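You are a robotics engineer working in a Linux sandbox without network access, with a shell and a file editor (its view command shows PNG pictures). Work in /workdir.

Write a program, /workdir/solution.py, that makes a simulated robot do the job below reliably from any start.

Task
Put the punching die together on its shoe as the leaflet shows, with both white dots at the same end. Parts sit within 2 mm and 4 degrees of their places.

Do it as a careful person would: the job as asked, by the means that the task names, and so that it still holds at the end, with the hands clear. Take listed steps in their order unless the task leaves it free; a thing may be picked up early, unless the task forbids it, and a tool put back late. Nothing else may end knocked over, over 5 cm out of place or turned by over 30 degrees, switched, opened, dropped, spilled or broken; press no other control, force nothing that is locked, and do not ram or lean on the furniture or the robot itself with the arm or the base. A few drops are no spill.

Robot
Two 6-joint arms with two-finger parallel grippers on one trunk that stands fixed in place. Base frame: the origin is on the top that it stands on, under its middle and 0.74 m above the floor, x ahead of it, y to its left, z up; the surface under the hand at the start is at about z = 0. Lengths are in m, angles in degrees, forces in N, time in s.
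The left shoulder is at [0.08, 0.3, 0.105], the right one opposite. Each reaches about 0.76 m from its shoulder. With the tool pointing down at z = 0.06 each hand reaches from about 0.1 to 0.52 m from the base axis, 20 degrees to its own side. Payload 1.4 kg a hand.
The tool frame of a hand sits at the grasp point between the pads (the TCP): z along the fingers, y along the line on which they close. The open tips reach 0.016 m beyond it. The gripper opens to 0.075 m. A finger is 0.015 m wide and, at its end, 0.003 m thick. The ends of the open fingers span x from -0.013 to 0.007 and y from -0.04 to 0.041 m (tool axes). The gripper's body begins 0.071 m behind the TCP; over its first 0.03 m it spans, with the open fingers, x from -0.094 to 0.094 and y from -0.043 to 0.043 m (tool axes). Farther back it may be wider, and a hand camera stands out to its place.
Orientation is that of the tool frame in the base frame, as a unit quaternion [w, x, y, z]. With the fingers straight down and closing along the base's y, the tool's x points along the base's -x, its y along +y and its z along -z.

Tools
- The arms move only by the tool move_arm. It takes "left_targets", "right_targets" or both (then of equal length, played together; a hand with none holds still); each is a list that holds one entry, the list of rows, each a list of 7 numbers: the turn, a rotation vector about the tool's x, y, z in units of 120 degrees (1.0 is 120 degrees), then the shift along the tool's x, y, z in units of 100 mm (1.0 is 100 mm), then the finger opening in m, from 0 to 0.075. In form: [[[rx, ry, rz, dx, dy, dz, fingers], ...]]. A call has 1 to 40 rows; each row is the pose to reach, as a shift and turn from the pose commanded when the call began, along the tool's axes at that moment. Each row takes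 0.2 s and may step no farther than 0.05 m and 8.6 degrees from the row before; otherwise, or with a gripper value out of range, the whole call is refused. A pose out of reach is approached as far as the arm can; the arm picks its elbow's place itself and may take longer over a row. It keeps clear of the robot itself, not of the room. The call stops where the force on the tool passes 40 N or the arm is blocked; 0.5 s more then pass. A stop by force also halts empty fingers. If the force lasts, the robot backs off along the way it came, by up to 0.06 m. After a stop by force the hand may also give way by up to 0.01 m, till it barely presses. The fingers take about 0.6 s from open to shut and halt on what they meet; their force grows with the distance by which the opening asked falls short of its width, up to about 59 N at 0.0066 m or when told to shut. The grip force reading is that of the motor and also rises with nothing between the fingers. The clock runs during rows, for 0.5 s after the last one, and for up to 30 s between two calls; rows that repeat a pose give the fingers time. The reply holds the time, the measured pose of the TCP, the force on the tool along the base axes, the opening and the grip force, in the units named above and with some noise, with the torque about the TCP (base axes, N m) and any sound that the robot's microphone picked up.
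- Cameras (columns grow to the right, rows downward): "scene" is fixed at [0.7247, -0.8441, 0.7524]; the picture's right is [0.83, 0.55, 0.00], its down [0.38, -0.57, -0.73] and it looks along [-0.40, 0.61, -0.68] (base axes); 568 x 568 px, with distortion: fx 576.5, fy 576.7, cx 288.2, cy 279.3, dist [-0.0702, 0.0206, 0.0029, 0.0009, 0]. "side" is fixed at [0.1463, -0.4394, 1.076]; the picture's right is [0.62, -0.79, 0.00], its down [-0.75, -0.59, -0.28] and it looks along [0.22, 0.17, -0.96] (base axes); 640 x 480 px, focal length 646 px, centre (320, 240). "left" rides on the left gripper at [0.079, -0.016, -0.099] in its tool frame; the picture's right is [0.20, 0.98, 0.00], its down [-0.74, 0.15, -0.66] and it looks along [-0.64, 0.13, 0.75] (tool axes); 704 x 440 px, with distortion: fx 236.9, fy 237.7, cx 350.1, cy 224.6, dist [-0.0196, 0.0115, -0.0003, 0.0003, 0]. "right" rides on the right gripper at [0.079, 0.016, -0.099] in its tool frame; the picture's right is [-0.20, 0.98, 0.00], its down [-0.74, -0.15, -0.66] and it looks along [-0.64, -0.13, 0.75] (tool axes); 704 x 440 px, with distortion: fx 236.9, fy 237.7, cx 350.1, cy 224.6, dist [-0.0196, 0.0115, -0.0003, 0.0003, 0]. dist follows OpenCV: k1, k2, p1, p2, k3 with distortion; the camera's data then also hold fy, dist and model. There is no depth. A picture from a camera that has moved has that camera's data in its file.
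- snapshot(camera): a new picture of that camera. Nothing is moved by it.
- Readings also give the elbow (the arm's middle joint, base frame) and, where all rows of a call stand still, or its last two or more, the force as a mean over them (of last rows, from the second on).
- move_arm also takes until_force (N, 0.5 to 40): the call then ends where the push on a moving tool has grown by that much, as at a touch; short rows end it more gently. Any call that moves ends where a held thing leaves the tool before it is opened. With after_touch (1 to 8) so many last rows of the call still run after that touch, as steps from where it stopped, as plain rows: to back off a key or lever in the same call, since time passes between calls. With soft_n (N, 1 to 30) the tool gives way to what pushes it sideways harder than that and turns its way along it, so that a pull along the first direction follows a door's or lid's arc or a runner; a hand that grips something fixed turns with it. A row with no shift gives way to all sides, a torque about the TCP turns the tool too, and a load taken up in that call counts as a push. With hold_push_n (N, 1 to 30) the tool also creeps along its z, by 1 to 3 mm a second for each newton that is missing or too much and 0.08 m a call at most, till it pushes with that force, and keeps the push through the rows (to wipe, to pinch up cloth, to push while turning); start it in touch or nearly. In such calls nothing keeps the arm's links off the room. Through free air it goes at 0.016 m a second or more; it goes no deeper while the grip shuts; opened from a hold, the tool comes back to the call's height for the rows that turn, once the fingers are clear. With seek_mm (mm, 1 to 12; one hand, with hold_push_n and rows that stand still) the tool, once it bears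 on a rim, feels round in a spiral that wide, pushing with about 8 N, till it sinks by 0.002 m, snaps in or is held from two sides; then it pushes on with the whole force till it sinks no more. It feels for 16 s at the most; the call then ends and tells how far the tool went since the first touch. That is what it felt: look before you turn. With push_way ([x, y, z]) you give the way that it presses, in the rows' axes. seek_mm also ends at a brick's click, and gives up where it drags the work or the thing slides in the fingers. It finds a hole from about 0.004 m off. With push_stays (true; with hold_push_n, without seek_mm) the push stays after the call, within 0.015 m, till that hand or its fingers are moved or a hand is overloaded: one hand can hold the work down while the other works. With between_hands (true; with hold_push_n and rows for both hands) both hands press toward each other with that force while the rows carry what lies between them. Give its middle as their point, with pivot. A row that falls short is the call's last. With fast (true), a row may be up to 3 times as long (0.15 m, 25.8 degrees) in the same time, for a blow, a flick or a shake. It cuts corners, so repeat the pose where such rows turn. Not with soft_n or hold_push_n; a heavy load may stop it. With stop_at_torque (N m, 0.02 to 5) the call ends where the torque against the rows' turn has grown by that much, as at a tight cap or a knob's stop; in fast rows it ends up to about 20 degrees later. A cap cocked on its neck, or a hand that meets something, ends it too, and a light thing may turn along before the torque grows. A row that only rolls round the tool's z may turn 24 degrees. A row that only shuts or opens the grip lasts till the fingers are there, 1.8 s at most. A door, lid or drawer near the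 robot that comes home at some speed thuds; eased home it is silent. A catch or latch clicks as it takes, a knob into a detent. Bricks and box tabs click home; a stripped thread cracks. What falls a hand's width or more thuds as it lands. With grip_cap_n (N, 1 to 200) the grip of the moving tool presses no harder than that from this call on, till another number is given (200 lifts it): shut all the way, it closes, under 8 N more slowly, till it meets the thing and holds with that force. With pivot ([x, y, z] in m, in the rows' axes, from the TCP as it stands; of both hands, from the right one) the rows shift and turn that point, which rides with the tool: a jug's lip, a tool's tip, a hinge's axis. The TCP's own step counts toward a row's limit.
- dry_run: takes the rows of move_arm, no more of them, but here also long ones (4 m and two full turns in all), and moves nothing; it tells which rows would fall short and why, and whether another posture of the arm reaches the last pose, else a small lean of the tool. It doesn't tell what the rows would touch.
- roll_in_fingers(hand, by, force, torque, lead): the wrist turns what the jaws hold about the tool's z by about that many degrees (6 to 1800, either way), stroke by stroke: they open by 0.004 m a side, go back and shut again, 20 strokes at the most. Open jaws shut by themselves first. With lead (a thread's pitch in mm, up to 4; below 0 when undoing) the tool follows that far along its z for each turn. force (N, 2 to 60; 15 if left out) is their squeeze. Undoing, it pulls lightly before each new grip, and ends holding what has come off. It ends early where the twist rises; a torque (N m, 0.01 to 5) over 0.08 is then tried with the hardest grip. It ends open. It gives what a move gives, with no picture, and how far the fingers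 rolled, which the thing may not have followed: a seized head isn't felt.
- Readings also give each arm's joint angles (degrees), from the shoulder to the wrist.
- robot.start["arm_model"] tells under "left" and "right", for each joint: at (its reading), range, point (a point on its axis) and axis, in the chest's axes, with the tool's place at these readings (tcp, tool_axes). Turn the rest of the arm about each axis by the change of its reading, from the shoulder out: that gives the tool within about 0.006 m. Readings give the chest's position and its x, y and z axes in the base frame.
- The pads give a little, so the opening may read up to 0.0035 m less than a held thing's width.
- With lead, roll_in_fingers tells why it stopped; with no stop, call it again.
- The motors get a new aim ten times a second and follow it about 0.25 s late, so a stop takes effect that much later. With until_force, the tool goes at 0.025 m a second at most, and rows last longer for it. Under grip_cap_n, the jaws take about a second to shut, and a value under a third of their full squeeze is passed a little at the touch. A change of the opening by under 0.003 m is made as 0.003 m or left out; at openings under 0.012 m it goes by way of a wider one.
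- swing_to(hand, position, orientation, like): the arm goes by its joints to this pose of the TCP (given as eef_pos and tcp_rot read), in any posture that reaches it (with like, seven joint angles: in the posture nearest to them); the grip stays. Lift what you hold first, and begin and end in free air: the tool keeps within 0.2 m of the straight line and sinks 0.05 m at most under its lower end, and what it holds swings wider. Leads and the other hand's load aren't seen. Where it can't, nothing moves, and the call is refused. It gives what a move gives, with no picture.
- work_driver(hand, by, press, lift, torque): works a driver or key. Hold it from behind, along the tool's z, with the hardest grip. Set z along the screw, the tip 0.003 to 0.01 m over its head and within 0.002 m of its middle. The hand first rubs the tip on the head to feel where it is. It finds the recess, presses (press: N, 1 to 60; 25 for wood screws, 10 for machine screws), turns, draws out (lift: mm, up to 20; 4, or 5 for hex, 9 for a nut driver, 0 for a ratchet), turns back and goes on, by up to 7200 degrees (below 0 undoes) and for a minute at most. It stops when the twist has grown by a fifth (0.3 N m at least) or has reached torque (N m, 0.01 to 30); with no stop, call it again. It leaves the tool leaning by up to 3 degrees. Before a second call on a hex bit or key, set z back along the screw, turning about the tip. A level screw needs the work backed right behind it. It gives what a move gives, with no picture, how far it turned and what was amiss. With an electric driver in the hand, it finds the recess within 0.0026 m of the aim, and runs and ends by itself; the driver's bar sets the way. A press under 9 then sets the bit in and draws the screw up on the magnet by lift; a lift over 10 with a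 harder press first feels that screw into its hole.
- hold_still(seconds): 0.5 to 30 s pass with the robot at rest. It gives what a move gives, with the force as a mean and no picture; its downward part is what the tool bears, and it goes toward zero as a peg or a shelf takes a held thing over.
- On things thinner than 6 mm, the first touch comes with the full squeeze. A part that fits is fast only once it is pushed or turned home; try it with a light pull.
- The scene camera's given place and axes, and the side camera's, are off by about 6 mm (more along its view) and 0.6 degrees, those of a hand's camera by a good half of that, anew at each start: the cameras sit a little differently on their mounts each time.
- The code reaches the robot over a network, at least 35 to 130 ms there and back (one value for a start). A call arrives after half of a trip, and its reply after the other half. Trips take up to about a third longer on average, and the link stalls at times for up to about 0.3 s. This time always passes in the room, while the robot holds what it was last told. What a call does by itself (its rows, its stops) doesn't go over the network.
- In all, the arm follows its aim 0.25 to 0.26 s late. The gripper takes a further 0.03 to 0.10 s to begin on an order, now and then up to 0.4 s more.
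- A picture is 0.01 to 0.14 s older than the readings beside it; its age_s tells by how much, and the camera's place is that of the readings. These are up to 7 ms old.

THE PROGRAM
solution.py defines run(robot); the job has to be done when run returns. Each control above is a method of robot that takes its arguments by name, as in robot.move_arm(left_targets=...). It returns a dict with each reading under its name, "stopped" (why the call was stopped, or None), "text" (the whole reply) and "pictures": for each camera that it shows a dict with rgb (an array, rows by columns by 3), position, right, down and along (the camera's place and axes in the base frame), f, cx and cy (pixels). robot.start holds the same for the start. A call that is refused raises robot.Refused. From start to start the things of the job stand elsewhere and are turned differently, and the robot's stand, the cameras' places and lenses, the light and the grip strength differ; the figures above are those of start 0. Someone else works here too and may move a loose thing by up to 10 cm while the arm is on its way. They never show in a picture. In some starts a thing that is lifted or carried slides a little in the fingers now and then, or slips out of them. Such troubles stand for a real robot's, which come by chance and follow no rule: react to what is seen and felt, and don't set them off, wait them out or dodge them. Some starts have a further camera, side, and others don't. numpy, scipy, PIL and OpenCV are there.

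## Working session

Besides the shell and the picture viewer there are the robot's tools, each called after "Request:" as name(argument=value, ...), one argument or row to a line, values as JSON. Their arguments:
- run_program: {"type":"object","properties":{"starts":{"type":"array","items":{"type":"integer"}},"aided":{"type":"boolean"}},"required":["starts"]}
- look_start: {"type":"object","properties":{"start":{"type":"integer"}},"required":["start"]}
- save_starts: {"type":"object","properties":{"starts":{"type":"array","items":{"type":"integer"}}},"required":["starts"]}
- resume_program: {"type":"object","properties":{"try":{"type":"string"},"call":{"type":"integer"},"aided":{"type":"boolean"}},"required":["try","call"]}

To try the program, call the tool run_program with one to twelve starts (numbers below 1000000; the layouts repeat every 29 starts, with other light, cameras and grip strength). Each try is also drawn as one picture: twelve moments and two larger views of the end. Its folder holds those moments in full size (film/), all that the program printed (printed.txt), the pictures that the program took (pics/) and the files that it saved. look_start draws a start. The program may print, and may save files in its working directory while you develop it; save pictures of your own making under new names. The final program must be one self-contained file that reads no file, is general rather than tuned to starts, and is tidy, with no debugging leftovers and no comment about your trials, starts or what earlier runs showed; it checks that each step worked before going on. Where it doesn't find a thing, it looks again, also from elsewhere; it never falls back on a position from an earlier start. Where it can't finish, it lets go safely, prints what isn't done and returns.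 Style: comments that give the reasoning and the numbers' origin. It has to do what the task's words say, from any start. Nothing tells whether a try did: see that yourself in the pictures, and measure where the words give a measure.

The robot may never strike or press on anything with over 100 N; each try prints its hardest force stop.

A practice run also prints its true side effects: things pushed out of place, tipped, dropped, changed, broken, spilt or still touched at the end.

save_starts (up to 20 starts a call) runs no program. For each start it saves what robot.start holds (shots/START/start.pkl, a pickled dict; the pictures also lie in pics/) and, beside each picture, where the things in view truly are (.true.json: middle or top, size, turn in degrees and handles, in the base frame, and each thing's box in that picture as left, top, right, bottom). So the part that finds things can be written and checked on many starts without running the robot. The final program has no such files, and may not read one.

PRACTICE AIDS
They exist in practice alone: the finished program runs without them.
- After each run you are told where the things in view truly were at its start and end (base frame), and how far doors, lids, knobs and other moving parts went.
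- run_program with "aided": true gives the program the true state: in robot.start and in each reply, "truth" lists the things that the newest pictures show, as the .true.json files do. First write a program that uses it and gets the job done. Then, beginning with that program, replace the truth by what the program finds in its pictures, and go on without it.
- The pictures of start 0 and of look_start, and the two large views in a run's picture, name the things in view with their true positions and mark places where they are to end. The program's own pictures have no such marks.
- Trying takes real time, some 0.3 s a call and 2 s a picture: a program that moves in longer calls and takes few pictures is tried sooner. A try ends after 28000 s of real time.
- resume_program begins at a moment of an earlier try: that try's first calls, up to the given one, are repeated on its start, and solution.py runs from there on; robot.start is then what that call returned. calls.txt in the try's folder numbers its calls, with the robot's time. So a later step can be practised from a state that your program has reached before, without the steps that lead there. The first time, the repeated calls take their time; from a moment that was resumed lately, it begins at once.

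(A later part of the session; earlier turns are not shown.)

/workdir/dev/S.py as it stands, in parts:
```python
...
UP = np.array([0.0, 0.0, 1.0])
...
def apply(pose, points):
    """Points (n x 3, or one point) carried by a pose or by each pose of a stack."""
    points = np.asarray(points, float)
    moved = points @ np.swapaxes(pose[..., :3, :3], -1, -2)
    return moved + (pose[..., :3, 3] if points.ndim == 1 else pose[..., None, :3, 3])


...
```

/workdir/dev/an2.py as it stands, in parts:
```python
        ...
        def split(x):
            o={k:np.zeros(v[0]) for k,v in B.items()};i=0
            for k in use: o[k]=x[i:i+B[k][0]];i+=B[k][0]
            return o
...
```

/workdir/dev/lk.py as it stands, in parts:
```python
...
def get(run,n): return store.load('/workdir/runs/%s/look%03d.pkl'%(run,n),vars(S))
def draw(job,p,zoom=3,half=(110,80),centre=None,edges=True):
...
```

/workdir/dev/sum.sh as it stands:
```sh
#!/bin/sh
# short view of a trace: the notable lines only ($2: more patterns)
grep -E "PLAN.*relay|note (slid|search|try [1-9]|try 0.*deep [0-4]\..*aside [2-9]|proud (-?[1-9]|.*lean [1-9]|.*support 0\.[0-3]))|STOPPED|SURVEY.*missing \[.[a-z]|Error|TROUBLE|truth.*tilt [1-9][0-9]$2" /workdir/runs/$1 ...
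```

```bash
cd /workdir; for s in 324 326 333 334; do echo == $s; N=14 dev/sum.sh 024_start$s '|PLAN pillar'; done
```

```text
== 324
44 SURVEY 14 missing ['leaflet'] errors [0.3 0.0 -0.3 -1.6 0.8 -1.4] [0.0 -0.4 0.5 1.2 0.2 0.3]
117 PLAN pillar -74 at [0.527 0.355] left cost 0.5 pitch 15 drop 0 t 235
140 PLAN pillar 74 at [0.568 0.396] left cost 1.5 pitch 25 drop 0 t 280
152 slid 1 pillar [0.1 -0.2 0.0] [0.2 0.0 -3.2] ev [50 53 36 35] sup 0.57 n 136
175 proud 19.2 lean 0.6 support 0.21
175 TROUBLE the pillar is not where it was | width 23.9 tool [444 60 146]
181 search pillar [0.45 0.06] 0.55L[401 -126 21] 0.22L[628 264 19] 0.19L[626 250 19] t 363
181 TROUBLE hopeless there is no way to bring the pillar to its place
== 326
121 PLAN pillar -74 at [0.529 0.356] left cost 0.5 pitch 15 drop 0 t 267
144 PLAN pillar 74 at [0.569 0.397] left cost 1.5 pitch 25 drop 0 t 311
162 try 0 offset [0. 0.] tried [-1.22 1.82] deep 2.1 aside 7.0
168 try 1 offset [0. 0.] tried [-1.1 0.65] deep 2.0 aside 5.3
174 try 2 offset [ 0.3 -0.15] tried [0.26 0.02] deep 2.4 aside 5.4
175 slid 1 pillar [0.2 0.1 -0.0] [-3.0 -0.1 0.7] ev [45 47 33 29] sup 0.51 n 143
180 try 3 offset [ 0.9 -0.6] tried [ 1.63 -0.22] deep 2.3 aside 3.9
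186 try 4 offset [ 0.15 -0.6 ] tried [ 0. -0.3] deep 3.2 aside 4.2
189 slid 1 pillar [-0.1 0.4 0.0] [-3.8 -0.3 1.1] ev [48 60 41 48] sup 0.55 n 158
192 try 5 offset [ 1.05 -1.2 ] tried [ 0.79 -0.83] deep 3.2 aside 5.5
198 try 6 offset [-0.9 0.15] tried [-0.56 0.59] deep 4.0 aside 4.2
220 proud -0.2 lean 0.1 support 0.11
220 TROUBLE the pillar is not where it was | width 24.4 tool [344 79 149]
226 search pillar [0.31 0.11] 0.31L[466 2 8] 0.30L[440 -20 8] 0.29L[493 24 8] t 518
== 333
44 SURVEY 14 missing ['small punch'] errors [-0.1 0.2 -0.0 2.2 -0.7 0.8] [-0.2 0.5 -0.2 -0.9 -1.6 -1.8]
48 search small punch [0.57 0.40] 0.59U[597 361 23] 0.24L[614 369 7] 0.14U[566 372 48] t 136
125 PLAN pillar -74 at [0.525 0.361] left cost 0.7 pitch 20 drop 0 t 287
135 slid 2 pillar [-0.1 -0.2 -0.0] [0.9 -0.2 -11.3] ev [58 59 68 54] sup 0.72 n 129
160 proud 12.5 lean 0.5 support 0.68
162 proud 9.8 lean 0.8 support 0.63
188 TROUBLE out of the left arm's reach | width 2.1 tool [475 169 71]
192 proud 17.0 lean 0.2 support 0.22
192 TROUBLE the pillar is not where it was | width 24.1 tool [452 175 153]
198 search pillar [0.45 0.18] 0.49L[536 259 8] 0.43L[536 259 8] 0.34U[527 385 74] t 407
198 PLAN pillar -74 at [0.565 0.402] left cost 2.0 pitch 25 drop 0 t 408
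205 TROUBLE out of the left arm's reach | width 15.0 tool [561 400 94]
207 TROUBLE out of the left arm's reach | width 15.0 tool [561 400 94]
209 TROUBLE out of the left arm's reach | width 15.0 tool [561 400 94]
== 334
120 PLAN pillar -74 at [0.144 0.029] right cost 0.0 pitch 10 drop 0 t 262
130 slid 1 pillar [0.0 0.0 0.0] [0.7 0.0 -3.0] ev [47 48 35 41] sup 0.57 n 123
143 try 1 offset [0.45 0.15] tried [-0.64 -0.55] deep 7.7 aside 1.7
150 PLAN pillar 74 at [0.103 0.070] right cost 0.0 pitch 10 drop 0 t 322
168 slid 1 pillar [0.0 -0.1 -0.0] [7.1 -0.1 -4.1] ev [31 36 31 16] sup 0.50 n 113
171 try 1 offset [0.45 0.15] tried [1.04 0.48] deep 5.3 aside 0.4
198 proud 10.0 lean 0.1 support 0.49
200 proud 9.3 lean 0.1 support 0.54
230 proud 18.2 lean 0.3 support 0.19
230 TROUBLE the pillar is not where it was | width 30.2 tool [356 -122 151]
236 search pillar [0.36 -0.12] 0.34L[408 -60 8] 0.33L[418 -60 8] 0.28L[555 -297 26] t 483
236 TROUBLE hopeless there is no way to bring the pillar to its place
```

```bash
cd /workdir && awk '$1>=140 && $1<=176' runs/024_start324/trace.txt | grep -v " look \|fit assembly" | sed 's/doubt.*//; s/  */ /g' | cut -c1-150
```

```text
140 fit best 0 of 1 pillar sup 0.59 n 131 x [-0.0 0.0 0.0] [0.0 -0.1 -0.3] -0.06 
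140 fit best 0 of 6 pillar sup 0.59 n 131 x [-0.0 0.0 0.0] [0.0 -0.1 -0.3] -0.06 
140 note proud -0.3 lean 0.0 support 0.59
140 CHECKPOINT
140 PLAN pillar 74 at [0.568 0.396] left cost 1.5 pitch 25 drop 0 t 280
141 travel left [11 40 44 70 0 1] err [1.0 0.5 0.5] bias [-0.0 0.0 -0.2 0.4 -0.1 -0.1]
142 fit loose pillar sup 0.68 n 121 x [-0.0 -0.0 0.0] [1.1 -0.7 0.0] -0.00 
143 down z127.2 rtz [0.0 0.1 0.7] turn [0.0 -0.0 0.2] eq [0.0 0.0 -0.2 0.1 -0.1 -0.1] Fz 3
144 glide z86.5 rtz [-0.8 -0.9 0.2] turn [-0.0 0.2 0.0] eq [-0.1 -0.0 -0.0 0.2 -0.1 -0.1] Fz 0
145 push z81.7 rtz [-0.9 -0.4 -0.7] turn [-0.0 0.3 0.1] eq [-0.1 0.2 -0.2 0.4 -0.1 -0.1] Fz 2
146 note width 15.1 of 15.9
147 fit loose pillar sup 0.51 n 83 x [-0.0 -0.0 -0.0] [0.5 0.5 0.1] -0.00 
147 held off (tool axes) [-0.0 0.3 -0.1] [1.8 -0.3 2.3]
148 glide z51.8 rtz [-1.1 -0.9 1.7] turn [-0.2 0.2 0.1] eq [-0.0 0.4 -1.2 1.0 0.1 -0.1] Fz -6
149 travel left [-32 26 68 59 1 1] err [-0.6 -0.3 -1.6] bias [0.1 -0.1 0.1 -0.1 -0.0 0.0]
150 inhand 0 pillar [0.0 -0.4 0.0] [0.1 0.1 -0.0] ev [77 72 56 61] sup 0.73 n 133
151 down z29.0 rtz [-0.3 0.5 -1.3] turn [0.0 -0.1 -0.2] eq [0.0 -0.1 0.5 -0.4 0.1 0.3] Fz 1
152 note slid 1 pillar [0.1 -0.2 0.0] [0.2 0.0 -3.2] ev [50 53 36 35] sup 0.57 n 136
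153 down z27.5 rtz [-0.7 -0.2 -0.3] turn [-0.1 0.2 0.2] eq [0.1 -0.1 0.1 -0.0 0.1 -0.2] Fz 1
154 push z22.5 rtz [-0.7 -0.0 -0.3] turn [0.0 0.1 0.3] eq [-0.0 -0.1 0.2 -0.1 -0.1 -0.3] Fz -2
155 push z17.0 rtz [-0.1 -0.6 2.4] turn [-0.1 -0.2 0.2] eq [-0.1 -0.3 0.0 0.1 -0.1 -0.3] Fz 6
155 note try 0 offset [0. 0.] tried [-0.6 0.35] deep 4.6 aside 0.8
156 inhand 0 pillar [0.1 -0.0 0.0] [-0.1 0.0 -0.1] ev [42 39 33 28] sup 0.52 n 113
156 note depth [3.88] off [-0.04 0.38]
157 push z11.8 rtz [4.1 -0.9 6.5] turn [-0.7 -1.1 0.1] eq [-0.1 -0.7 -0.1 -0.5 -0.1 -0.2] Fz 14
158 press 14 z20.1 F [2 -1 13] lag [-0.1 0.8 0.7 3.9 -0.1 -0.1]
159 press 14 z19.9 F [-2 2 10] lag [0.0 0.9 0.4 4.3 -0.1 -0.0]
160 press 18 z19.5 F [1 -1 17] lag [-0.1 1.2 0.4 5.5 -0.1 0.0]
161 press 22 z19.8 F [0 -0 18] lag [-0.1 1.3 0.9 6.4 -0.2 0.0]
162 press 26 z18.1 F [0 -1 20] lag [0.0 1.5 0.7 7.7 -0.1 0.0]
163 press 26 z16.6 F [-0 -1 23] lag [-0.1 1.3 1.2 7.3 -0.3 0.0]
164 press 26 z16.4 F [1 -2 25] lag [-0.0 1.5 1.1 7.3 -0.2 0.0]
165 press 30 z14.6 F [-0 -0 23] lag [0.1 1.7 0.8 8.7 -0.2 0.0]
166 press 30 z13.6 F [2 -1 26] lag [0.1 1.8 0.9 8.6 -0.2 0.0]
167 press 30 z13.5 F [3 -2 28] lag [-0.0 1.8 1.2 8.4 -0.2 0.0]
168 press 34 z13.6 F [-1 0 28] lag [-0.0 2.0 1.3 9.5 -0.3 0.0]
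169 press 38 z13.4 F [4 -3 35] lag [-0.0 2.2 1.5 10.5 -0.3 0.0]
170 press 19 z15.0 F [-2 1 23] lag [-0.1 1.3 1.4 5.0 -0.2 0.0]
171 press -1 z96.7 F [-3 1 7] lag [-0.0 0.4 0.5 0.2 -0.0 0.0]
172 press -1 z97.8 F [-7 4 -3] lag [-0.0 -0.3 0.5 -0.7 0.0 0.0]
174 glide z133.9 rtz [-0.3 -0.0 -0.2] turn [0.0 0.2 0.0] eq [0.0 0.1 -0.1 0.2 0.0 -0.0] Fz -4
175 fit best 0 of 1 pillar sup 0.15 n 135 x [0.2 -0.0 -0.0] [-0.0 0.0 -0.6] 0.00 
175 fit best 5 of 6 pillar sup 0.21 n 188 x [-0.3 0.5 0.0] [-0.2 -0.1 -0.8] 0.14 
175 note proud 19.2 lean 0.6 support 0.21
175 TROUBLE the pillar is not where it was | width 23.9 tool [444 60 146]
```

```bash
cd /workdir && awk '$1>=130 && $1<=192' runs/024_start333/trace.txt | grep -v " look \|fit assembly" | sed 's/doubt.*//; s/  */ /g' | cut -c1-150
```

```text
130 push z81.5 rtz [0.6 -0.2 0.8] turn [0.1 -0.4 -0.2] eq [-0.0 -0.3 0.4 -0.5 0.0 0.2] Fz 3
131 note width 15.0 of 15.9
132 fit loose pillar sup 0.48 n 73 x [-0.0 0.0 -0.0] [6.6 2.7 1.0] 0.16 
132 held off (tool axes) [0.2 -0.3 0.2] [6.6 -1.5 -1.8]
133 glide z49.5 rtz [-0.8 -0.7 0.3] turn [-0.1 0.2 -0.2] eq [-0.0 0.3 -0.6 0.5 0.1 0.1] Fz -7
134 travel left [-17 22 74 65 1 -1] err [0.6 -0.4 -0.0] bias [0.0 0.0 -0.0 -0.1 0.0 -0.1]
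135 note slid 2 pillar [-0.1 -0.2 -0.0] [0.9 -0.2 -11.3] ev [58 59 68 54] sup 0.72 n 129
136 down z29.0 rtz [-0.2 0.5 -0.6] turn [0.0 0.0 -0.1] eq [0.1 -0.0 0.2 -0.1 0.0 0.1] Fz -3
137 inhand 0 pillar [0.1 -0.1 -0.0] [-0.0 -0.1 0.1] ev [72 69 53 52] sup 0.71 n 128
138 down z27.5 rtz [1.0 -0.0 -0.5] turn [-0.0 -0.2 0.2] eq [-0.0 -0.1 0.3 -0.4 -0.1 -0.2] Fz -5
139 push z22.5 rtz [-0.1 0.4 0.3] turn [0.0 -0.0 0.2] eq [0.0 -0.0 -0.0 0.0 -0.1 -0.2] Fz -2
140 push z17.0 rtz [0.1 0.4 0.7] turn [0.0 -0.1 0.2] eq [0.0 -0.1 -0.1 0.1 -0.1 -0.2] Fz 1
140 note try 0 offset [0. 0.] tried [0.06 0.37] deep 6.3 aside 0.1
141 push z3.5 rtz [1.1 -0.1 8.0] turn [-0.2 -0.9 0.2] eq [-0.1 -1.0 -0.2 0.3 -0.1 -0.2] Fz 18
142 press 14 z13.9 F [3 -1 12] lag [-0.0 1.0 0.2 2.9 -0.2 -0.0]
143 press 14 z13.9 F [4 -1 13] lag [-0.0 0.7 0.6 2.8 -0.2 0.0]
144 press 18 z13.8 F [-1 1 13] lag [0.1 0.7 1.0 3.2 -0.3 0.1]
145 press 22 z13.8 F [2 -0 19] lag [0.1 1.4 0.4 4.4 -0.2 0.1]
146 press 26 z12.3 F [2 0 21] lag [0.1 1.2 0.8 4.9 -0.1 0.0]
147 press 26 z12.0 F [2 -0 23] lag [-0.1 1.4 0.9 4.8 -0.2 0.1]
148 press 30 z11.0 F [2 -1 25] lag [-0.1 1.4 1.0 5.6 -0.3 0.1]
149 press 30 z9.8 F [-1 0 23] lag [-0.1 1.4 1.2 5.3 -0.2 0.1]
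150 press 30 z8.7 F [-1 0 23] lag [-0.0 1.3 1.3 5.1 -0.3 0.1]
151 press 30 z8.5 F [1 -1 26] lag [-0.0 1.6 1.1 5.1 -0.3 0.1]
152 press 34 z8.7 F [-1 1 28] lag [0.2 1.6 1.4 5.6 -0.2 0.1]
153 press 38 z8.7 F [-3 1 31] lag [-0.0 1.9 1.4 6.3 -0.4 0.1]
154 press 42 z8.8 F [-0 0 35] lag [-0.0 2.0 1.7 6.8 -0.3 0.1]
155 press 21 z9.6 F [-2 0 22] lag [-0.2 1.4 1.2 3.5 -0.2 0.0]
156 press -1 z100.0 F [3 -2 11] lag [-0.1 0.7 0.1 0.4 -0.1 0.1]
157 press -1 z101.1 F [-4 1 -3] lag [0.1 -0.1 0.3 -0.4 -0.0 0.0]
159 glide z147.3 rtz [-1.1 -0.1 0.2] turn [0.2 0.2 -0.1] eq [-0.1 0.1 -0.2 0.4 -0.1 0.1] Fz -3
160 fit best 0 of 1 pillar sup 0.59 n 123 x [0.2 0.4 0.0] [0.3 0.1 0.7] 0.47 
160 fit best 3 of 6 pillar sup 0.68 n 142 x [0.3 0.4 0.0] [0.4 0.2 0.5] 0.53 
160 note proud 12.5 lean 0.5 support 0.68
160 CHECKPOINT
161 travel left [-17 37 47 86 2 -0] err [-1.1 0.4 0.2] bias [0.0 0.0 -0.1 -0.1 0.1 -0.1]
162 fit best 0 of 1 pillar sup 0.51 n 125 x [0.3 0.3 -0.0] [0.0 -0.1 1.2] 0.51 
162 fit best 3 of 6 pillar sup 0.63 n 139 x [0.5 0.5 0.0] [0.1 -0.2 -2.2] 0.56 
162 note proud 9.8 lean 0.8 support 0.63
164 down z135.6 rtz [1.1 -0.4 -2.0] turn [-0.3 -0.3 -0.1] eq [0.0 -0.5 1.3 -1.2 0.2 0.0] Fz 4
165 push z128.6 rtz [0.8 0.8 1.0] turn [-0.0 -0.2 0.2] eq [0.1 0.0 -0.3 0.0 -0.1 -0.1] Fz -3
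166 press 14 z122.7 F [1 -0 3] lag [0.0 0.5 -0.2 -0.3 -0.2 0.1]
167 press 14 z117.5 F [-1 0 -0] lag [-0.1 0.2 0.0 -0.6 -0.3 0.0]
168 press 14 z114.2 F [-7 2 -1] lag [0.0 0.2 0.5 -0.8 -0.2 0.1]
169 press 14 z110.2 F [-2 0 1] lag [-0.0 0.4 0.1 -0.5 -0.2 0.1]
170 press 14 z105.9 F [-5 1 -1] lag [0.0 0.4 -0.1 -0.4 -0.1 0.0]
171 press 14 z101.5 F [1 -0 2] lag [0.1 0.6 -0.3 -0.2 -0.2 0.1]
172 press 14 z97.9 F [-0 0 2] lag [0.0 0.6 -0.2 -0.2 -0.2 0.0]
173 press 14 z94.6 F [-2 1 1] lag [0.0 0.4 0.2 -0.5 -0.2 0.1]
174 press 14 z91.4 F [-0 1 2] lag [0.0 0.5 0.1 -0.5 -0.2 0.1]
175 press 14 z88.5 F [-1 0 2] lag [0.0 0.6 0.0 -0.5 -0.2 0.0]
176 press 14 z84.3 F [-0 0 2] lag [-0.0 0.6 -0.2 -0.3 -0.2 0.0]
177 press 14 z79.9 F [-5 2 -0] lag [0.1 0.2 0.3 -0.4 -0.1 0.1]
178 press 14 z76.7 F [-2 1 1] lag [0.0 0.3 0.4 -0.8 -0.2 0.0]
179 press 14 z73.3 F [-1 0 2] lag [0.0 0.6 -0.1 -0.4 -0.2 0.1]
180 press 14 z70.1 F [-1 0 2] lag [-0.0 0.5 0.2 -0.6 -0.2 0.0]
181 press 14 z66.8 F [-1 1 2] lag [0.0 0.5 0.1 -0.6 -0.2 0.1]
182 press 14 z63.5 F [-0 0 2] lag [0.0 0.6 -0.1 -0.4 -0.2 0.1]
183 press 14 z59.8 F [-0 1 2] lag [0.0 0.5 0.1 -0.5 -0.2 0.1]
184 press 14 z55.8 F [-1 1 2] lag [-0.0 0.3 0.3 -0.5 -0.2 0.0]
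185 press 14 z51.8 F [-2 1 2] lag [-0.0 0.4 0.1 -0.5 -0.2 0.1]
186 press 7 z50.6 F [-2 1 2] lag [0.0 0.4 0.2 -0.5 -0.1 0.0]
187 press -1 z55.7 F [-7 2 -2] lag [-0.1 -0.0 0.3 -0.1 -0.0 -0.0]
188 press -1 z58.9 F [-10 3 -2] lag [-0.0 -0.2 0.9 -0.6 0.0 -0.0]
188 TROUBLE out of the left arm's reach | width 2.1 tool [475 169 71]
190 glide z144.3 rtz [-1.7 0.9 2.2] turn [0.0 0.3 -0.1] eq [0.1 0.1 -0.7 0.9 0.1 0.2] Fz -2
190 CHECKPOINT
191 travel left [-17 37 48 86 1 -0] err [0.0 -0.4 -0.1] bias [-0.0 0.2 -0.4 0.3 -0.0 -0.1]
192 fit best 0 of 1 pillar sup 0.16 n 122 x [0.0 0.1 -0.0] [-0.0 -0.0 -1.2] 0.00 
192 fit best 4 of 6 pillar sup 0.22 n 168 x [-0.2 0.0 -0.0] [0.0 -0.0 1.0] 0.05 
192 note proud 17.0 lean 0.2 support 0.22
192 TROUBLE the pillar is not where it was | width 24.1 tool [452 175 153]
```

```bash
cd /workdir && cat > dev/lk2.py <<'EOF'
from lk import *
# usage: lk2.py RUN:n RUN:n .. [plain] [big]
a=[x.split(':') for x in sys.argv[1:] if ':' in x];h=(150,130) if 'big' in sys.argv else (110,95);z=1.5 if 'big' in sys.argv else 2
ims=[draw(*get(r if '_' in r else glob.glob('/workdir/runs/*_start'+r)[-1].split('/')[-1],int(n))[:2],zoom=z,half=h,edges='plain' not in sys.argv) for r,n in a]
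k=3
if len(ims)>k: ims+=[ims[0]*0]*(-len(ims)%k)
cv2.imwrite('/workdir/v/a.png',np.vstack([np.hstack(ims[i:i+k]) for i in range(0,len(ims),k)])[...,::-1])
EOF
python3 dev/lk2.py 324:156 324:175 333:160 333:162 334:198 334:200 plain big
```

```text
(no output)
```

View /workdir/v/a.png

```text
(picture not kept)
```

```bash
cd /workdir && awk '$1>=164 && $1<=231' runs/024_start334/trace.txt | grep -v " look \|fit assembly" | sed 's/doubt.*//; s/  */ /g; s/turn.*Fz/Fz/; s/lag.*//' | cut -c1-150
```

```text
164 push z22.5 rtz [-0.6 0.8 0.4] Fz 2
165 push z17.0 rtz [-1.0 -0.2 4.0] Fz 10
165 note try 0 offset [0. 0.] tried [-0.96 0.33] deep 3.0 aside 1.0
166 inhand 0 pillar [0.0 -0.0 0.0] [0.0 0.1 0.0] ev [35 28 25 15] sup 0.44 n 122
166 note depth [0.88] off [-1.87 0.72]
167 down z29.0 rtz [0.0 0.9 -0.5] Fz 0
168 note slid 1 pillar [0.0 -0.1 -0.0] [7.1 -0.1 -4.1] ev [31 36 31 16] sup 0.50 n 113
169 down z27.5 rtz [0.4 0.4 0.2] Fz 1
170 push z22.5 rtz [0.7 -0.0 1.2] Fz -2
171 push z17.0 rtz [0.3 0.3 1.7] Fz 4
171 note try 1 offset [0.45 0.15] tried [1.04 0.48] deep 5.3 aside 0.4
172 push z11.1 rtz [0.3 0.6 6.6] Fz 13
173 press 14 z19.7 F [2 1 11] 
174 press 14 z19.7 F [3 2 14] 
175 press 18 z20.3 F [2 1 14] 
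176 press 22 z20.7 F [2 2 17] 
177 press 26 z21.1 F [1 0 18] 
178 press 30 z20.8 F [0 1 21] 
179 press 34 z19.6 F [1 2 25] 
180 press 34 z18.3 F [2 1 27] 
181 press 34 z17.9 F [2 1 26] 
182 press 38 z17.0 F [-1 0 28] 
183 press 42 z15.3 F [2 2 29] 
184 press 42 z13.6 F [1 1 30] 
185 press 42 z11.7 F [0 1 30] 
186 press 42 z9.6 F [1 1 29] 
187 press 42 z7.6 F [1 0 30] 
188 press 42 z5.2 F [-1 -0 28] 
189 press 42 z3.4 F [0 1 29] 
190 press 42 z1.8 F [1 0 30] 
191 press 42 z-0.6 F [1 1 30] 
192 press 42 z-2.9 F [0 1 30] 
193 press 21 z-4.2 F [0 0 26] 
194 press -1 z79.5 F [-4 -1 7] 
195 press -1 z80.4 F [2 3 1] 
197 glide z137.4 rtz [0.2 0.5 1.9] Fz -4
198 fit best 0 of 1 pillar sup 0.44 n 124 x [0.1 0.1 0.0] [-0.1 -0.0 0.5] -0.08 
198 fit best 2 of 6 pillar sup 0.49 n 139 x [-0.1 0.0 -0.0] [-0.1 0.1 2.0] 0.16 
198 note proud 10.0 lean 0.1 support 0.49
198 CHECKPOINT
199 travel right [32 16 79 74 -3 -2] err [-0.4 -0.4 0.4] bias [-0.1 -0.3 0.4 -0.2 0.1 -0.1]
200 fit best 0 of 1 pillar sup 0.48 n 125 x [0.0 0.0 0.0] [0.1 -0.0 0.9] 0.04 
200 fit best 2 of 6 pillar sup 0.54 n 137 x [-0.1 -0.1 0.0] [0.2 -0.0 1.3] 0.09 
200 note proud 9.3 lean 0.1 support 0.54
202 down z135.1 rtz [11.5 0.0 4.2] Fz 10
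203 push z128.1 rtz [24.3 -0.6 6.3] Fz 10
204 press 14 z129.5 F [2 1 11] 
205 press 14 z126.4 F [4 2 9] 
206 press 14 z117.6 F [-1 -0 2] 
207 press 14 z109.2 F [0 1 2] 
208 press 14 z103.1 F [-0 -0 2] 
209 press 14 z97.8 F [-0 0 2] 
210 press 14 z91.8 F [-4 -2 -0] 
211 press 14 z87.0 F [-1 0 2] 
212 press 14 z81.8 F [-1 -0 2] 
213 press 14 z77.1 F [-1 0 2] 
214 press 14 z71.0 F [-0 0 3] 
215 press 14 z64.6 F [-1 -0 1] 
216 press 14 z59.1 F [-4 -2 -0] 
217 press 14 z53.6 F [-4 -2 0] 
218 press 14 z48.0 F [-4 -2 0] 
219 press 14 z42.3 F [-4 -2 -0] 
220 press 14 z36.8 F [-2 -1 1] 
221 press 14 z32.2 F [-1 -0 2] 
222 press 14 z28.2 F [-2 -1 4] 
223 press 14 z27.2 F [-2 0 13] 
224 press 7 z26.5 F [-2 0 10] 
225 press -1 z29.8 F [2 2 6] 
226 press -1 z31.3 F [-4 -2 -0] 
227 glide z146.1 rtz [-9.9 -0.4 -0.7] Fz -3
229 glide z141.8 rtz [-2.2 -0.4 -2.8] Fz 3
230 fit best 0 of 1 pillar sup 0.14 n 125 x [0.1 0.0 0.0] [0.0 -0.0 1.8] 0.03 
230 fit best 5 of 6 pillar sup 0.19 n 169 x [0.3 -0.0 -0.0] [0.1 0.1 -1.8] 0.11 
230 note proud 18.2 lean 0.3 support 0.19
230 TROUBLE the pillar is not where it was | width 30.2 tool [356 -122 151]
```

```bash
cd /workdir && grep -n "PILLAR: (" src_v*/70_plan.py | cut -c1-140
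cat > dev/lk3.py <<'EOF'
from lk import *
# zoom on the top of the held thing
ims=[]
for r,n in [x.split(':') for x in sys.argv[1:] if ':' in x]:
    job,p,_=get(glob.glob('/workdir/runs/*_start'+r)[-1].split('/')[-1],int(n));t=p.arm.held
    ims.append(np.vstack([draw(job,p,zoom=3,half=(36,34),edges='plain' not in sys.argv,centre=apply(t.pose,z*UP)) for z in (t.kind.height-.005,0.005)]))
cv2.imwrite('/workdir/v/a.png',np.hstack(ims)[...,::-1])
EOF
python3 dev/lk3.py 324:150 324:152 333:135 334:166 334:168 326:175 plain; cp v/a.png v/b.png;python3 dev/lk3.py 324:150 324:152 333:135 334:166 334:168 326:175; python3 -c "
import cv2,numpy as np;cv2.imwrite('v/a.png',np.vstack([cv2.imread('v/b.png'),cv2.imread('v/a.png')]))"
```

```text
src_v1/70_plan.py:9:GRIPS = {SMALL_BUTTON: (21.8, 16), LARGE_BUTTON: (27.6, 16), PILLAR: (15.9, 84), COLLAR: (28, 3), STRIPPER: (36, 2),
src_v2/70_plan.py:9:GRIPS = {SMALL_BUTTON: (21.8, 20.5), LARGE_BUTTON: (27.6, 20.5), PILLAR: (15.9, 84), COLLAR: (28, 3), STRIPPER: (36, 2),
src_v3/70_plan.py:10:GRIPS = {SMALL_BUTTON: (21.8, 20.5), LARGE_BUTTON: (27.6, 20.5), PILLAR: (15.9, 84), COLLAR: (28, 3), STRIPPER: (36, 2)
```

View /workdir/v/a.png

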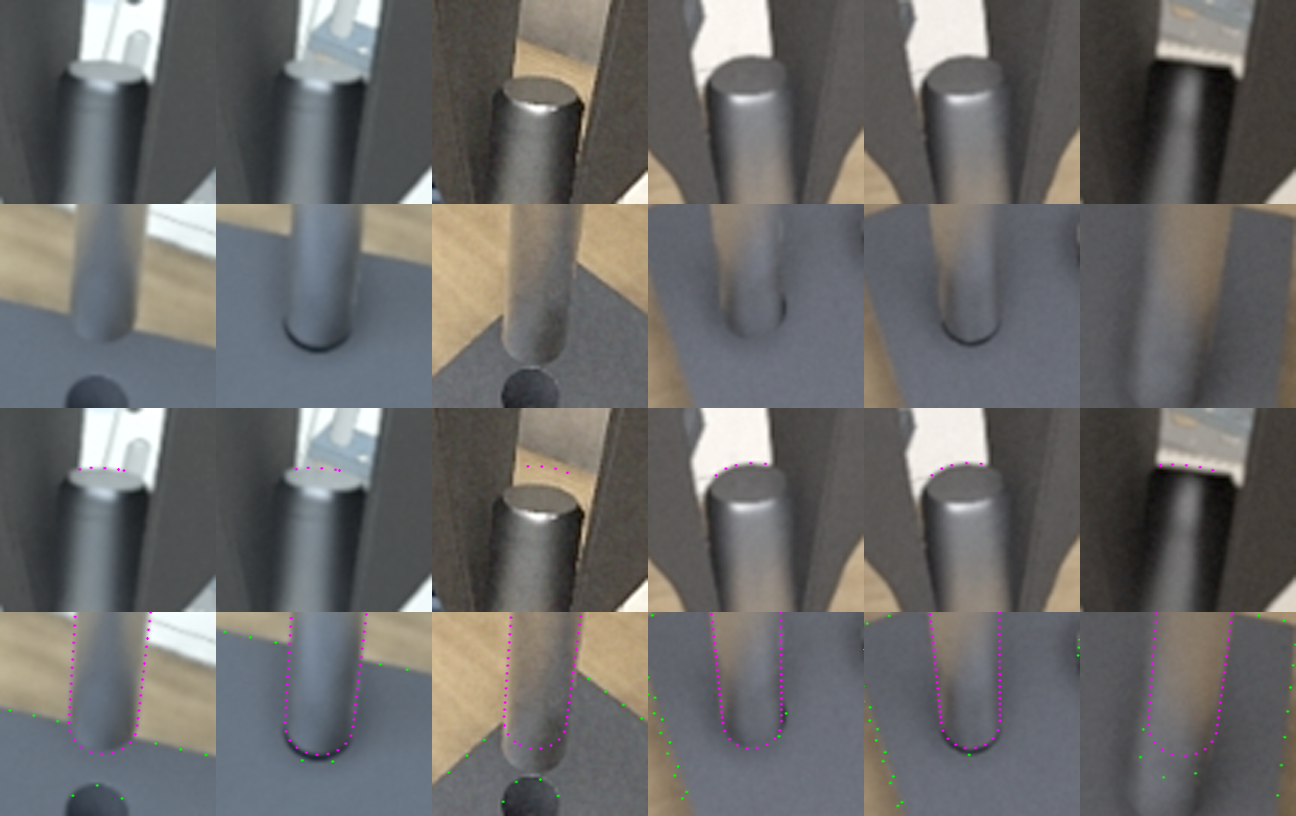

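```bash
cd /workdir && for s in 339 341; do echo == $s; N=40 dev/sum.sh 024_start$s '|PLAN .*punch|PLAN top|earlier.*sup 0.[012]'; done
```

```text
== 339
79 proud 1.2 lean 0.1 support 0.75
150 slid 1 pillar [0.1 -0.1 0.0] [9.8 0.1 1.0] ev [10 23 19 10] sup 0.42 n 100
154 slid 1 pillar [0.1 -0.0 0.0] [-5.3 0.1 0.9] ev [34 37 33 27] sup 0.54 n 106
159 try 1 offset [-0.9 -0.3] tried [-0.98 0.46] deep -2.2 aside 0.1
165 try 2 offset [1.05 0.45] tried [0.36 0.49] deep -1.7 aside 0.4
171 try 3 offset [-1.05 -0.75] tried [-1.24 -0.82] deep -2.1 aside 0.3
177 try 4 offset [1.5 0.45] tried [1.89 0.84] deep -2.4 aside 0.6
183 try 5 offset [ 0.75 -0.45] tried [ 0.23 -0.73] deep -1.7 aside 0.1
186 slid 1 pillar [0.0 -0.0 0.0] [-0.7 0.0 -8.9] ev [34 35 30 20] sup 0.55 n 96
190 try 6 offset [1.35 0. ] tried [ 1.18 -0.48] deep 5.4 aside 0.3
217 proud 8.3 lean 0.6 support 0.39
217 TROUBLE the pillar is not where it was | width 24.0 tool [425 -87 144]
223 search pillar [0.43 -0.08] 0.32L[380 -159 16] 0.26L[524 -90 32] 0.25L[519 -88 33] t 496
235 slid 2 pillar [0.5 -0.3 0.0] [-11.3 -0.2 -6.5] ev [-1 -4 5 -17] sup 0.20 n 213
237 slid 2 pillar [-0.4 0.2 0.0] [-11.4 -0.1 -1.8] ev [22 21 38 7] sup 0.34 n 231
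242 try 0 offset [0. 0.] tried [-0.1 0.37] deep 4.8 aside 2.0
270 proud 6.9 lean 0.2 support 0.26
270 TROUBLE the pillar is not where it was | width 24.0 tool [447 -81 152]
276 search pillar [0.43 -0.09] 0.43L[447 -85 33] 0.41L[447 -85 32] 0.35L[457 -79 33] t 595
292 try 0 offset [0. 0.] tried [ 0.37 -0.06] deep 1.3 aside 2.0
298 try 1 offset [-0.75 0.3 ] tried [-0.47 -0.49] deep 1.2 aside 1.2
304 try 2 offset [-1.05 0.6 ] tried [-1.8 0.26] deep 1.1 aside 2.4
310 try 3 offset [ 1.35 -0.45] tried [ 0.34 -1.05] deep 0.8 aside 3.4
316 try 4 offset [-0.45 0.75] tried [-0.59 0.62] deep 1.0 aside 2.2
323 try 5 offset [ 1.5 -0.3] tried [ 1.58 -0.6 ] deep 0.7 aside 2.8
329 try 6 offset [0.9 0.6] tried [1.46 0.35] deep 0.7 aside 1.7
335 try 7 offset [-1.2 1.05] tried [-1.09 0.72] deep 0.6 aside 1.9
341 try 8 offset [0.45 0.9 ] tried [ 0.47 -0.62] deep 0.6 aside 1.6
347 try 9 offset [ 2.7 -0.9] tried [ 2.92 -1.78] deep 0.5 aside 2.4
353 try 10 offset [0.3 1.05] tried [0.28 0.58] deep 0.7 aside 1.8
359 try 11 offset [-2.55 1.05] tried [-2.91 0.96] deep 0.4 aside 3.2
360 TROUBLE the pillar does not go in | width 15.0 tool [432 -70 107]
470 try 1 offset [-0.15 0.3 ] tried [-1.31 0.05] deep 6.7 aside 0.3
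480 proud 1.1 lean 0.1 support 0.75
506 TROUBLE out of the right arm's reach | width 40.3 tool [585 -557 71]
510 TROUBLE out of the right arm's reach | width 40.3 tool [587 -551 67]
530 slid 3 yellow spring [-0.0 3.0 -0.0] [-0.5 0.0 0.4] ev [42 38 20 53] sup 0.69 n 129
535 try 1 offset [-0.45 -0.3 ] tried [-0.49 0.1 ] deep 2.4 aside 0.7
542 PLAN small punch -25 at [0.170 -0.053] right cost 0.7 pitch 20 drop 0 t 1236
579 try 1 offset [0.49 0.1 ] tried [0.11 0.44] deep 6.7 aside 0.3
== 341
65 try 1 offset [0.15 0.15] tried [ 0.57 -0.25] deep 5.3 aside 1.0
132 slid 1 pillar [-0.2 -0.1 -0.0] [3.0 0.0 0.1] ev [35 39 37 27] sup 0.50 n 122
179 try 1 offset [0.45 0. ] tried [ 1.5 -0.03] deep 7.8 aside 0.2
212 PLAN relay drag collar [0.756 -0.297] right cost 5.8 pitch 54 roll 8 skew 0 [-120 0] turn 0
230 search collar [0.64 -0.30] 0.60U[636 -293 7] 0.31L[635 -294 7] 0.10U[855 -247 7] t 550
257 PLAN stripper plate 0 at [0.203 0.152] left cost 3.9 pitch 5 drop 0 relay [0.28 0.09] t 614
288 slid 1 stripper plate [0.1 -0.9 -0.2] [0.4 0.0 -5.1] ev [15 102 66 90] sup 0.77 n 173
347 try 1 offset [0.3 0. ] tried [ 0.09 -0.22] deep 2.7 aside 0.2
354 PLAN small punch -25 at [0.139 -0.143] right cost 0.0 pitch 10 drop 0 t 819
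380 try 1 offset [0.3 0.15] tried [-0.05 -0.34] deep 6.7 aside 0.5
395 try 1 offset [0.58 0.2 ] tried [-0.11 0.13] deep 2.2 aside 0.5
401 try 2 offset [0.88 0.2 ] tried [ 0.44 -0.79] deep 1.7 aside 0.7
408 try 3 offset [0.98 0.29] tried [ 0.26 -0.1 ] deep 1.5 aside 0.3
412 proud 17.8 lean 0.3 support 0.22
412 TROUBLE the small punch is not where it was | width 26.2 tool [385 -81 142]
418 search small punch [0.39 -0.08] 0.13U[387 -81 80] 0.13L[426 -92 56] 0.12U[387 -80 87] t 1064
422 search small punch [0.45 -0.11] 0.18L[411 -112 37] 0.17L[410 -113 37] 0.13U[454 36 23] t 1083
426 search small punch [0.22 -0.11] 0.12L[225 -154 7] 0.12L[368 -14 32] 0.12L[383 -58 31] t 1105
432 search small punch [0.45 0.11] 0.26L[446 -49 7] 0.15L[418 -39 52] 0.15U[594 -97 23] t 1127
436 search small punch [0.45 -0.05] 0.30L[446 -53 8] 0.12U[539 -11 23] 0.11L[422 -14 31] t 1149
440 search small punch [0.22 0.11] 0.15L[416 -36 31] 0.10L[421 -35 32] 0.07U[388 -81 61] t 1169
445 search small punch [0.45 -0.33] 0.19L[399 -186 31] 0.19L[399 -187 32] 0.12L[425 -145 31] t 1196
449 search small punch [0.22 -0.33] 0.18L[400 -186 31] 0.17L[399 -187 32] 0.14L[411 -153 31] t 1218
454 search small punch [0.45 0.33] 0.15U[388 -81 91] 0.13U[388 -81 62] 0.12L[529 313 7] t 1234
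458 search small punch [0.22 0.33] 0.15U[388 -81 91] 0.13U[388 -81 62] 0.13L[382 457 7] t 1246
463 search small punch [0.45 -0.55] 0.23L[531 -514 25] 0.14L[494 -475 25] 0.13L[251 -612 7] t 1260
467 search small punch [0.22 -0.55] 0.09L[88 -736 7] 0.08L[82 -729 7] 0.07L[28 -676 7] t 1274
472 search small punch [0.45 0.55] 0.12L[386 456 7] 0.10L[493 348 7] 0.07L[493 352 7] t 1287
476 search small punch [0.22 0.55] 0.13L[15 731 7] 0.13L[21 625 7] 0.08L[29 767 7] t 1300
476 TROUBLE hopeless there is no way to bring the small punch to its place
```

```bash
cd /workdir && for s in 330 332 340 344; do echo == $s; N=30 dev/sum.sh 024_start$s '|earlier.*sup 0.[012]'; done
```

```text
== 330
81 PLAN relay drag large button [0.795 -0.260] right cost 10.3 pitch 62 roll 26 skew 0 [-90 0] turn 0
98 search large button [0.71 -0.26] 0.55U[712 -251 14] 0.30L[635 -369 29] 0.27L[712 -251 14] t 239
120 try 1 offset [0. 0.] tried [2.21 0.91] deep -0.3 aside 6.5
126 try 2 offset [0. 0.] tried [1.57 1.07] deep -0.2 aside 6.2
132 try 3 offset [-0.15 0. ] tried [1.6 0.59] deep -0.3 aside 6.0
138 try 4 offset [-0.15 0. ] tried [2.04 0.6 ] deep -0.0 aside 6.3
144 try 5 offset [-0.15 0. ] tried [1.67 1.19] deep -0.3 aside 5.2
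150 try 6 offset [-0.15 0. ] tried [1.62 0.77] deep -0.5 aside 6.7
156 try 7 offset [-0.3 -0.15] tried [2.53 0.73] deep -0.1 aside 5.5
162 try 8 offset [-0.3 -0.15] tried [-0.19 -0.01] deep -2.4 aside 8.6
168 try 9 offset [-1.05 -0.3 ] tried [0.57 0.37] deep 3.1 aside 2.3
171 slid 1 large button [-0.1 0.2 -0.0] [-0.6 -0.0 1.6] ev [25 27 14 5] sup 0.39 n 129
174 try 10 offset [-1.2 -0.3] tried [ 0.96 -0.86] deep 1.8 aside 1.9
180 try 11 offset [-1.2 -0.3] tried [0.23 0.2 ] deep 2.0 aside 1.7
181 TROUBLE the large button does not go in | width 26.2 tool [397 -161 57]
240 slid 1 pillar [-0.2 -0.1 -0.0] [2.1 -0.0 -3.5] ev [32 37 36 26] sup 0.48 n 123
242 slid 1 pillar [0.1 0.5 0.0] [-2.9 0.2 1.2] ev [35 37 10 26] sup 0.47 n 129
251 try 1 offset [-0.3 -0.3] tried [-0.33 -0.21] deep 3.3 aside 0.1
257 try 2 offset [1.05 0.3 ] tried [0.75 0.39] deep 7.0 aside 0.8
340 PLAN stripper plate 0 at [0.326 0.143] left cost 3.5 pitch 5 drop 0 relay [0.25 0.12] t 771
408 try 1 offset [-0.6 -0.6] tried [-1.47 -0.37] deep 0.7 aside 0.1
414 try 2 offset [-0.15 -0.6 ] tried [-0.51 -0.68] deep 3.3 aside 0.2
536 proud -0.2 lean 1.0 support 0.88
== 332
69 try 1 offset [ 0.3 -0.15] tried [-0.2 -0.02] deep 2.9 aside 0.7
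75 try 2 offset [ 0.9 -0.3] tried [ 0.31 -0.28] deep 2.9 aside 0.4
81 try 3 offset [ 1.35 -0.3 ] tried [0.93 0.3 ] deep 2.9 aside 0.4
241 PLAN relay drag stripper plate [0.698 0.335] left cost 10.0 pitch 50 roll 0 skew 30 [-90 -90] turn 0
259 search stripper plate [0.61 0.25] 0.71U[635 260 5] 0.39U[654 245 5] 0.39U[614 276 5] t 595
310 try 1 offset [-0.3 0.15] tried [-0.34 -0.16] deep 2.9 aside 0.6
386 slid 1 large punch [0.4 -0.6 0.0] [1.5 0.2 -1.5] ev [66 67 64 52] sup 0.92 n 92
400 try 1 offset [ 0.15 -0.15] tried [0.15 1.18] deep 2.9 aside 0.5
408 try 2 offset [ 0.3 -0.3] tried [0.57 0.34] deep 6.0 aside 0.1
425 try 1 offset [-0.39 0.1 ] tried [ 0.18 -0.27] deep 2.5 aside 0.4
432 try 2 offset [-0.68 0.39] tried [0.46 0.17] deep 2.8 aside 0.4
439 try 3 offset [-0.68 0.39] tried [ 0.02 -0.68] deep 2.9 aside 0.5
== 340
166 try 1 offset [0. 0.] tried [-1.52 -1.19] deep 1.9 aside 0.7
172 try 2 offset [0.15 0. ] tried [-1.11 -1.23] deep 2.2 aside 0.6
179 try 3 offset [0.15 0.15] tried [-0.85 -0.29] deep 1.7 aside 0.3
186 try 4 offset [0.6 0.15] tried [ 1.02 -0.27] deep 6.9 aside 0.2
220 PLAN relay drag collar [0.725 -0.204] right cost 8.9 pitch 48 roll 7 skew 0 [-30 -30] turn -25
237 search collar [0.69 -0.23] 0.50U[694 -227 7] 0.30L[694 -227 7] 0.10L[849 -254 14] t 587
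371 try 1 offset [0. 0.] tried [-0.18 0.3 ] deep 7.5 aside 0.6
== 344
81 PLAN relay drag large button [0.767 -0.302] right cost 4.5 pitch 58 roll 13 skew 0 [-120 0] turn 0
99 search large button [0.65 -0.30] 0.61U[649 -301 14] 0.30L[891 -231 14] 0.24L[649 -301 14] t 251
114 try 0 offset [0. 0.] tried [0.03 0.48] deep 3.9 aside 4.0
115 slid 2 large button [0.0 0.2 -0.0] [8.9 -0.1 -2.0] ev [11 15 16 3] sup 0.46 n 72
135 proud 2.7 lean 0.2 support 0.73
137 proud 2.6 lean 0.2 support 0.79
205 TROUBLE the collar is not where it was | width 41.9 tool [476 -341 54]
211 search collar [0.49 -0.34] 0.59U[482 -260 7] 0.28L[481 -260 7] 0.07U[614 -185 7] t 482
263 PLAN stripper plate 0 at [0.304 0.072] left cost 3.7 pitch 10 drop 0 relay [0.31 0.06] t 609
330 proud 1.8 lean 0.6 support 0.61
332 proud 2.5 lean 0.8 support 0.52
349 try 1 offset [-0.6 0.15] tried [0.03 0.41] deep 1.0 aside 0.2
355 try 2 offset [-1.2 -0.15] tried [-0.47 0.49] deep 0.7 aside 0.2
361 try 3 offset [1.35 0.15] tried [1.06 0.27] deep 0.5 aside 0.2
367 try 4 offset [-1.5 -0.3] tried [-1.28 0.85] deep 0.5 aside 0.1
373 try 5 offset [-1.35 -0.45] tried [-0.93 0.39] deep 0.4 aside 0.3
379 try 6 offset [-1.5 -0.6] tried [-1.21 -1.3 ] deep 0.3 aside 1.0
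385 try 7 offset [ 1.95 -0.15] tried [ 1.6 -0.45] deep -2.1 aside 0.8
391 try 8 offset [-2.1 -0.3] tried [-2.49 -0.47] deep -0.4 aside 0.2
397 try 9 offset [2.25 0.45] tried [ 0.38 -0.28] deep -0.3 aside 0.3
404 try 10 offset [2.4 0.45] tried [2.38 0.18] deep -2.6 aside 0.1
410 try 11 offset [-1.5 -0.3] tried [-1.28 -0.21] deep 0.1 aside 0.2
411 TROUBLE the red spring does not go in | width 18.7 tool [421 -154 77]
504 try 1 offset [0.1 0.39] tried [-0.18 0.47] deep 7.3 aside 0.2
510 proud -1.2 lean 0.1 support 0.79
523 slid 1 large punch [-0.0 -0.4 -0.0] [0.4 -0.2 -0.5] ev [59 59 56 39] sup 0.87 n 87
544 try 1 offset [ 0.68 -0.1 ] tried [ 0.82 -0.64] deep 7.6 aside 0.1
```

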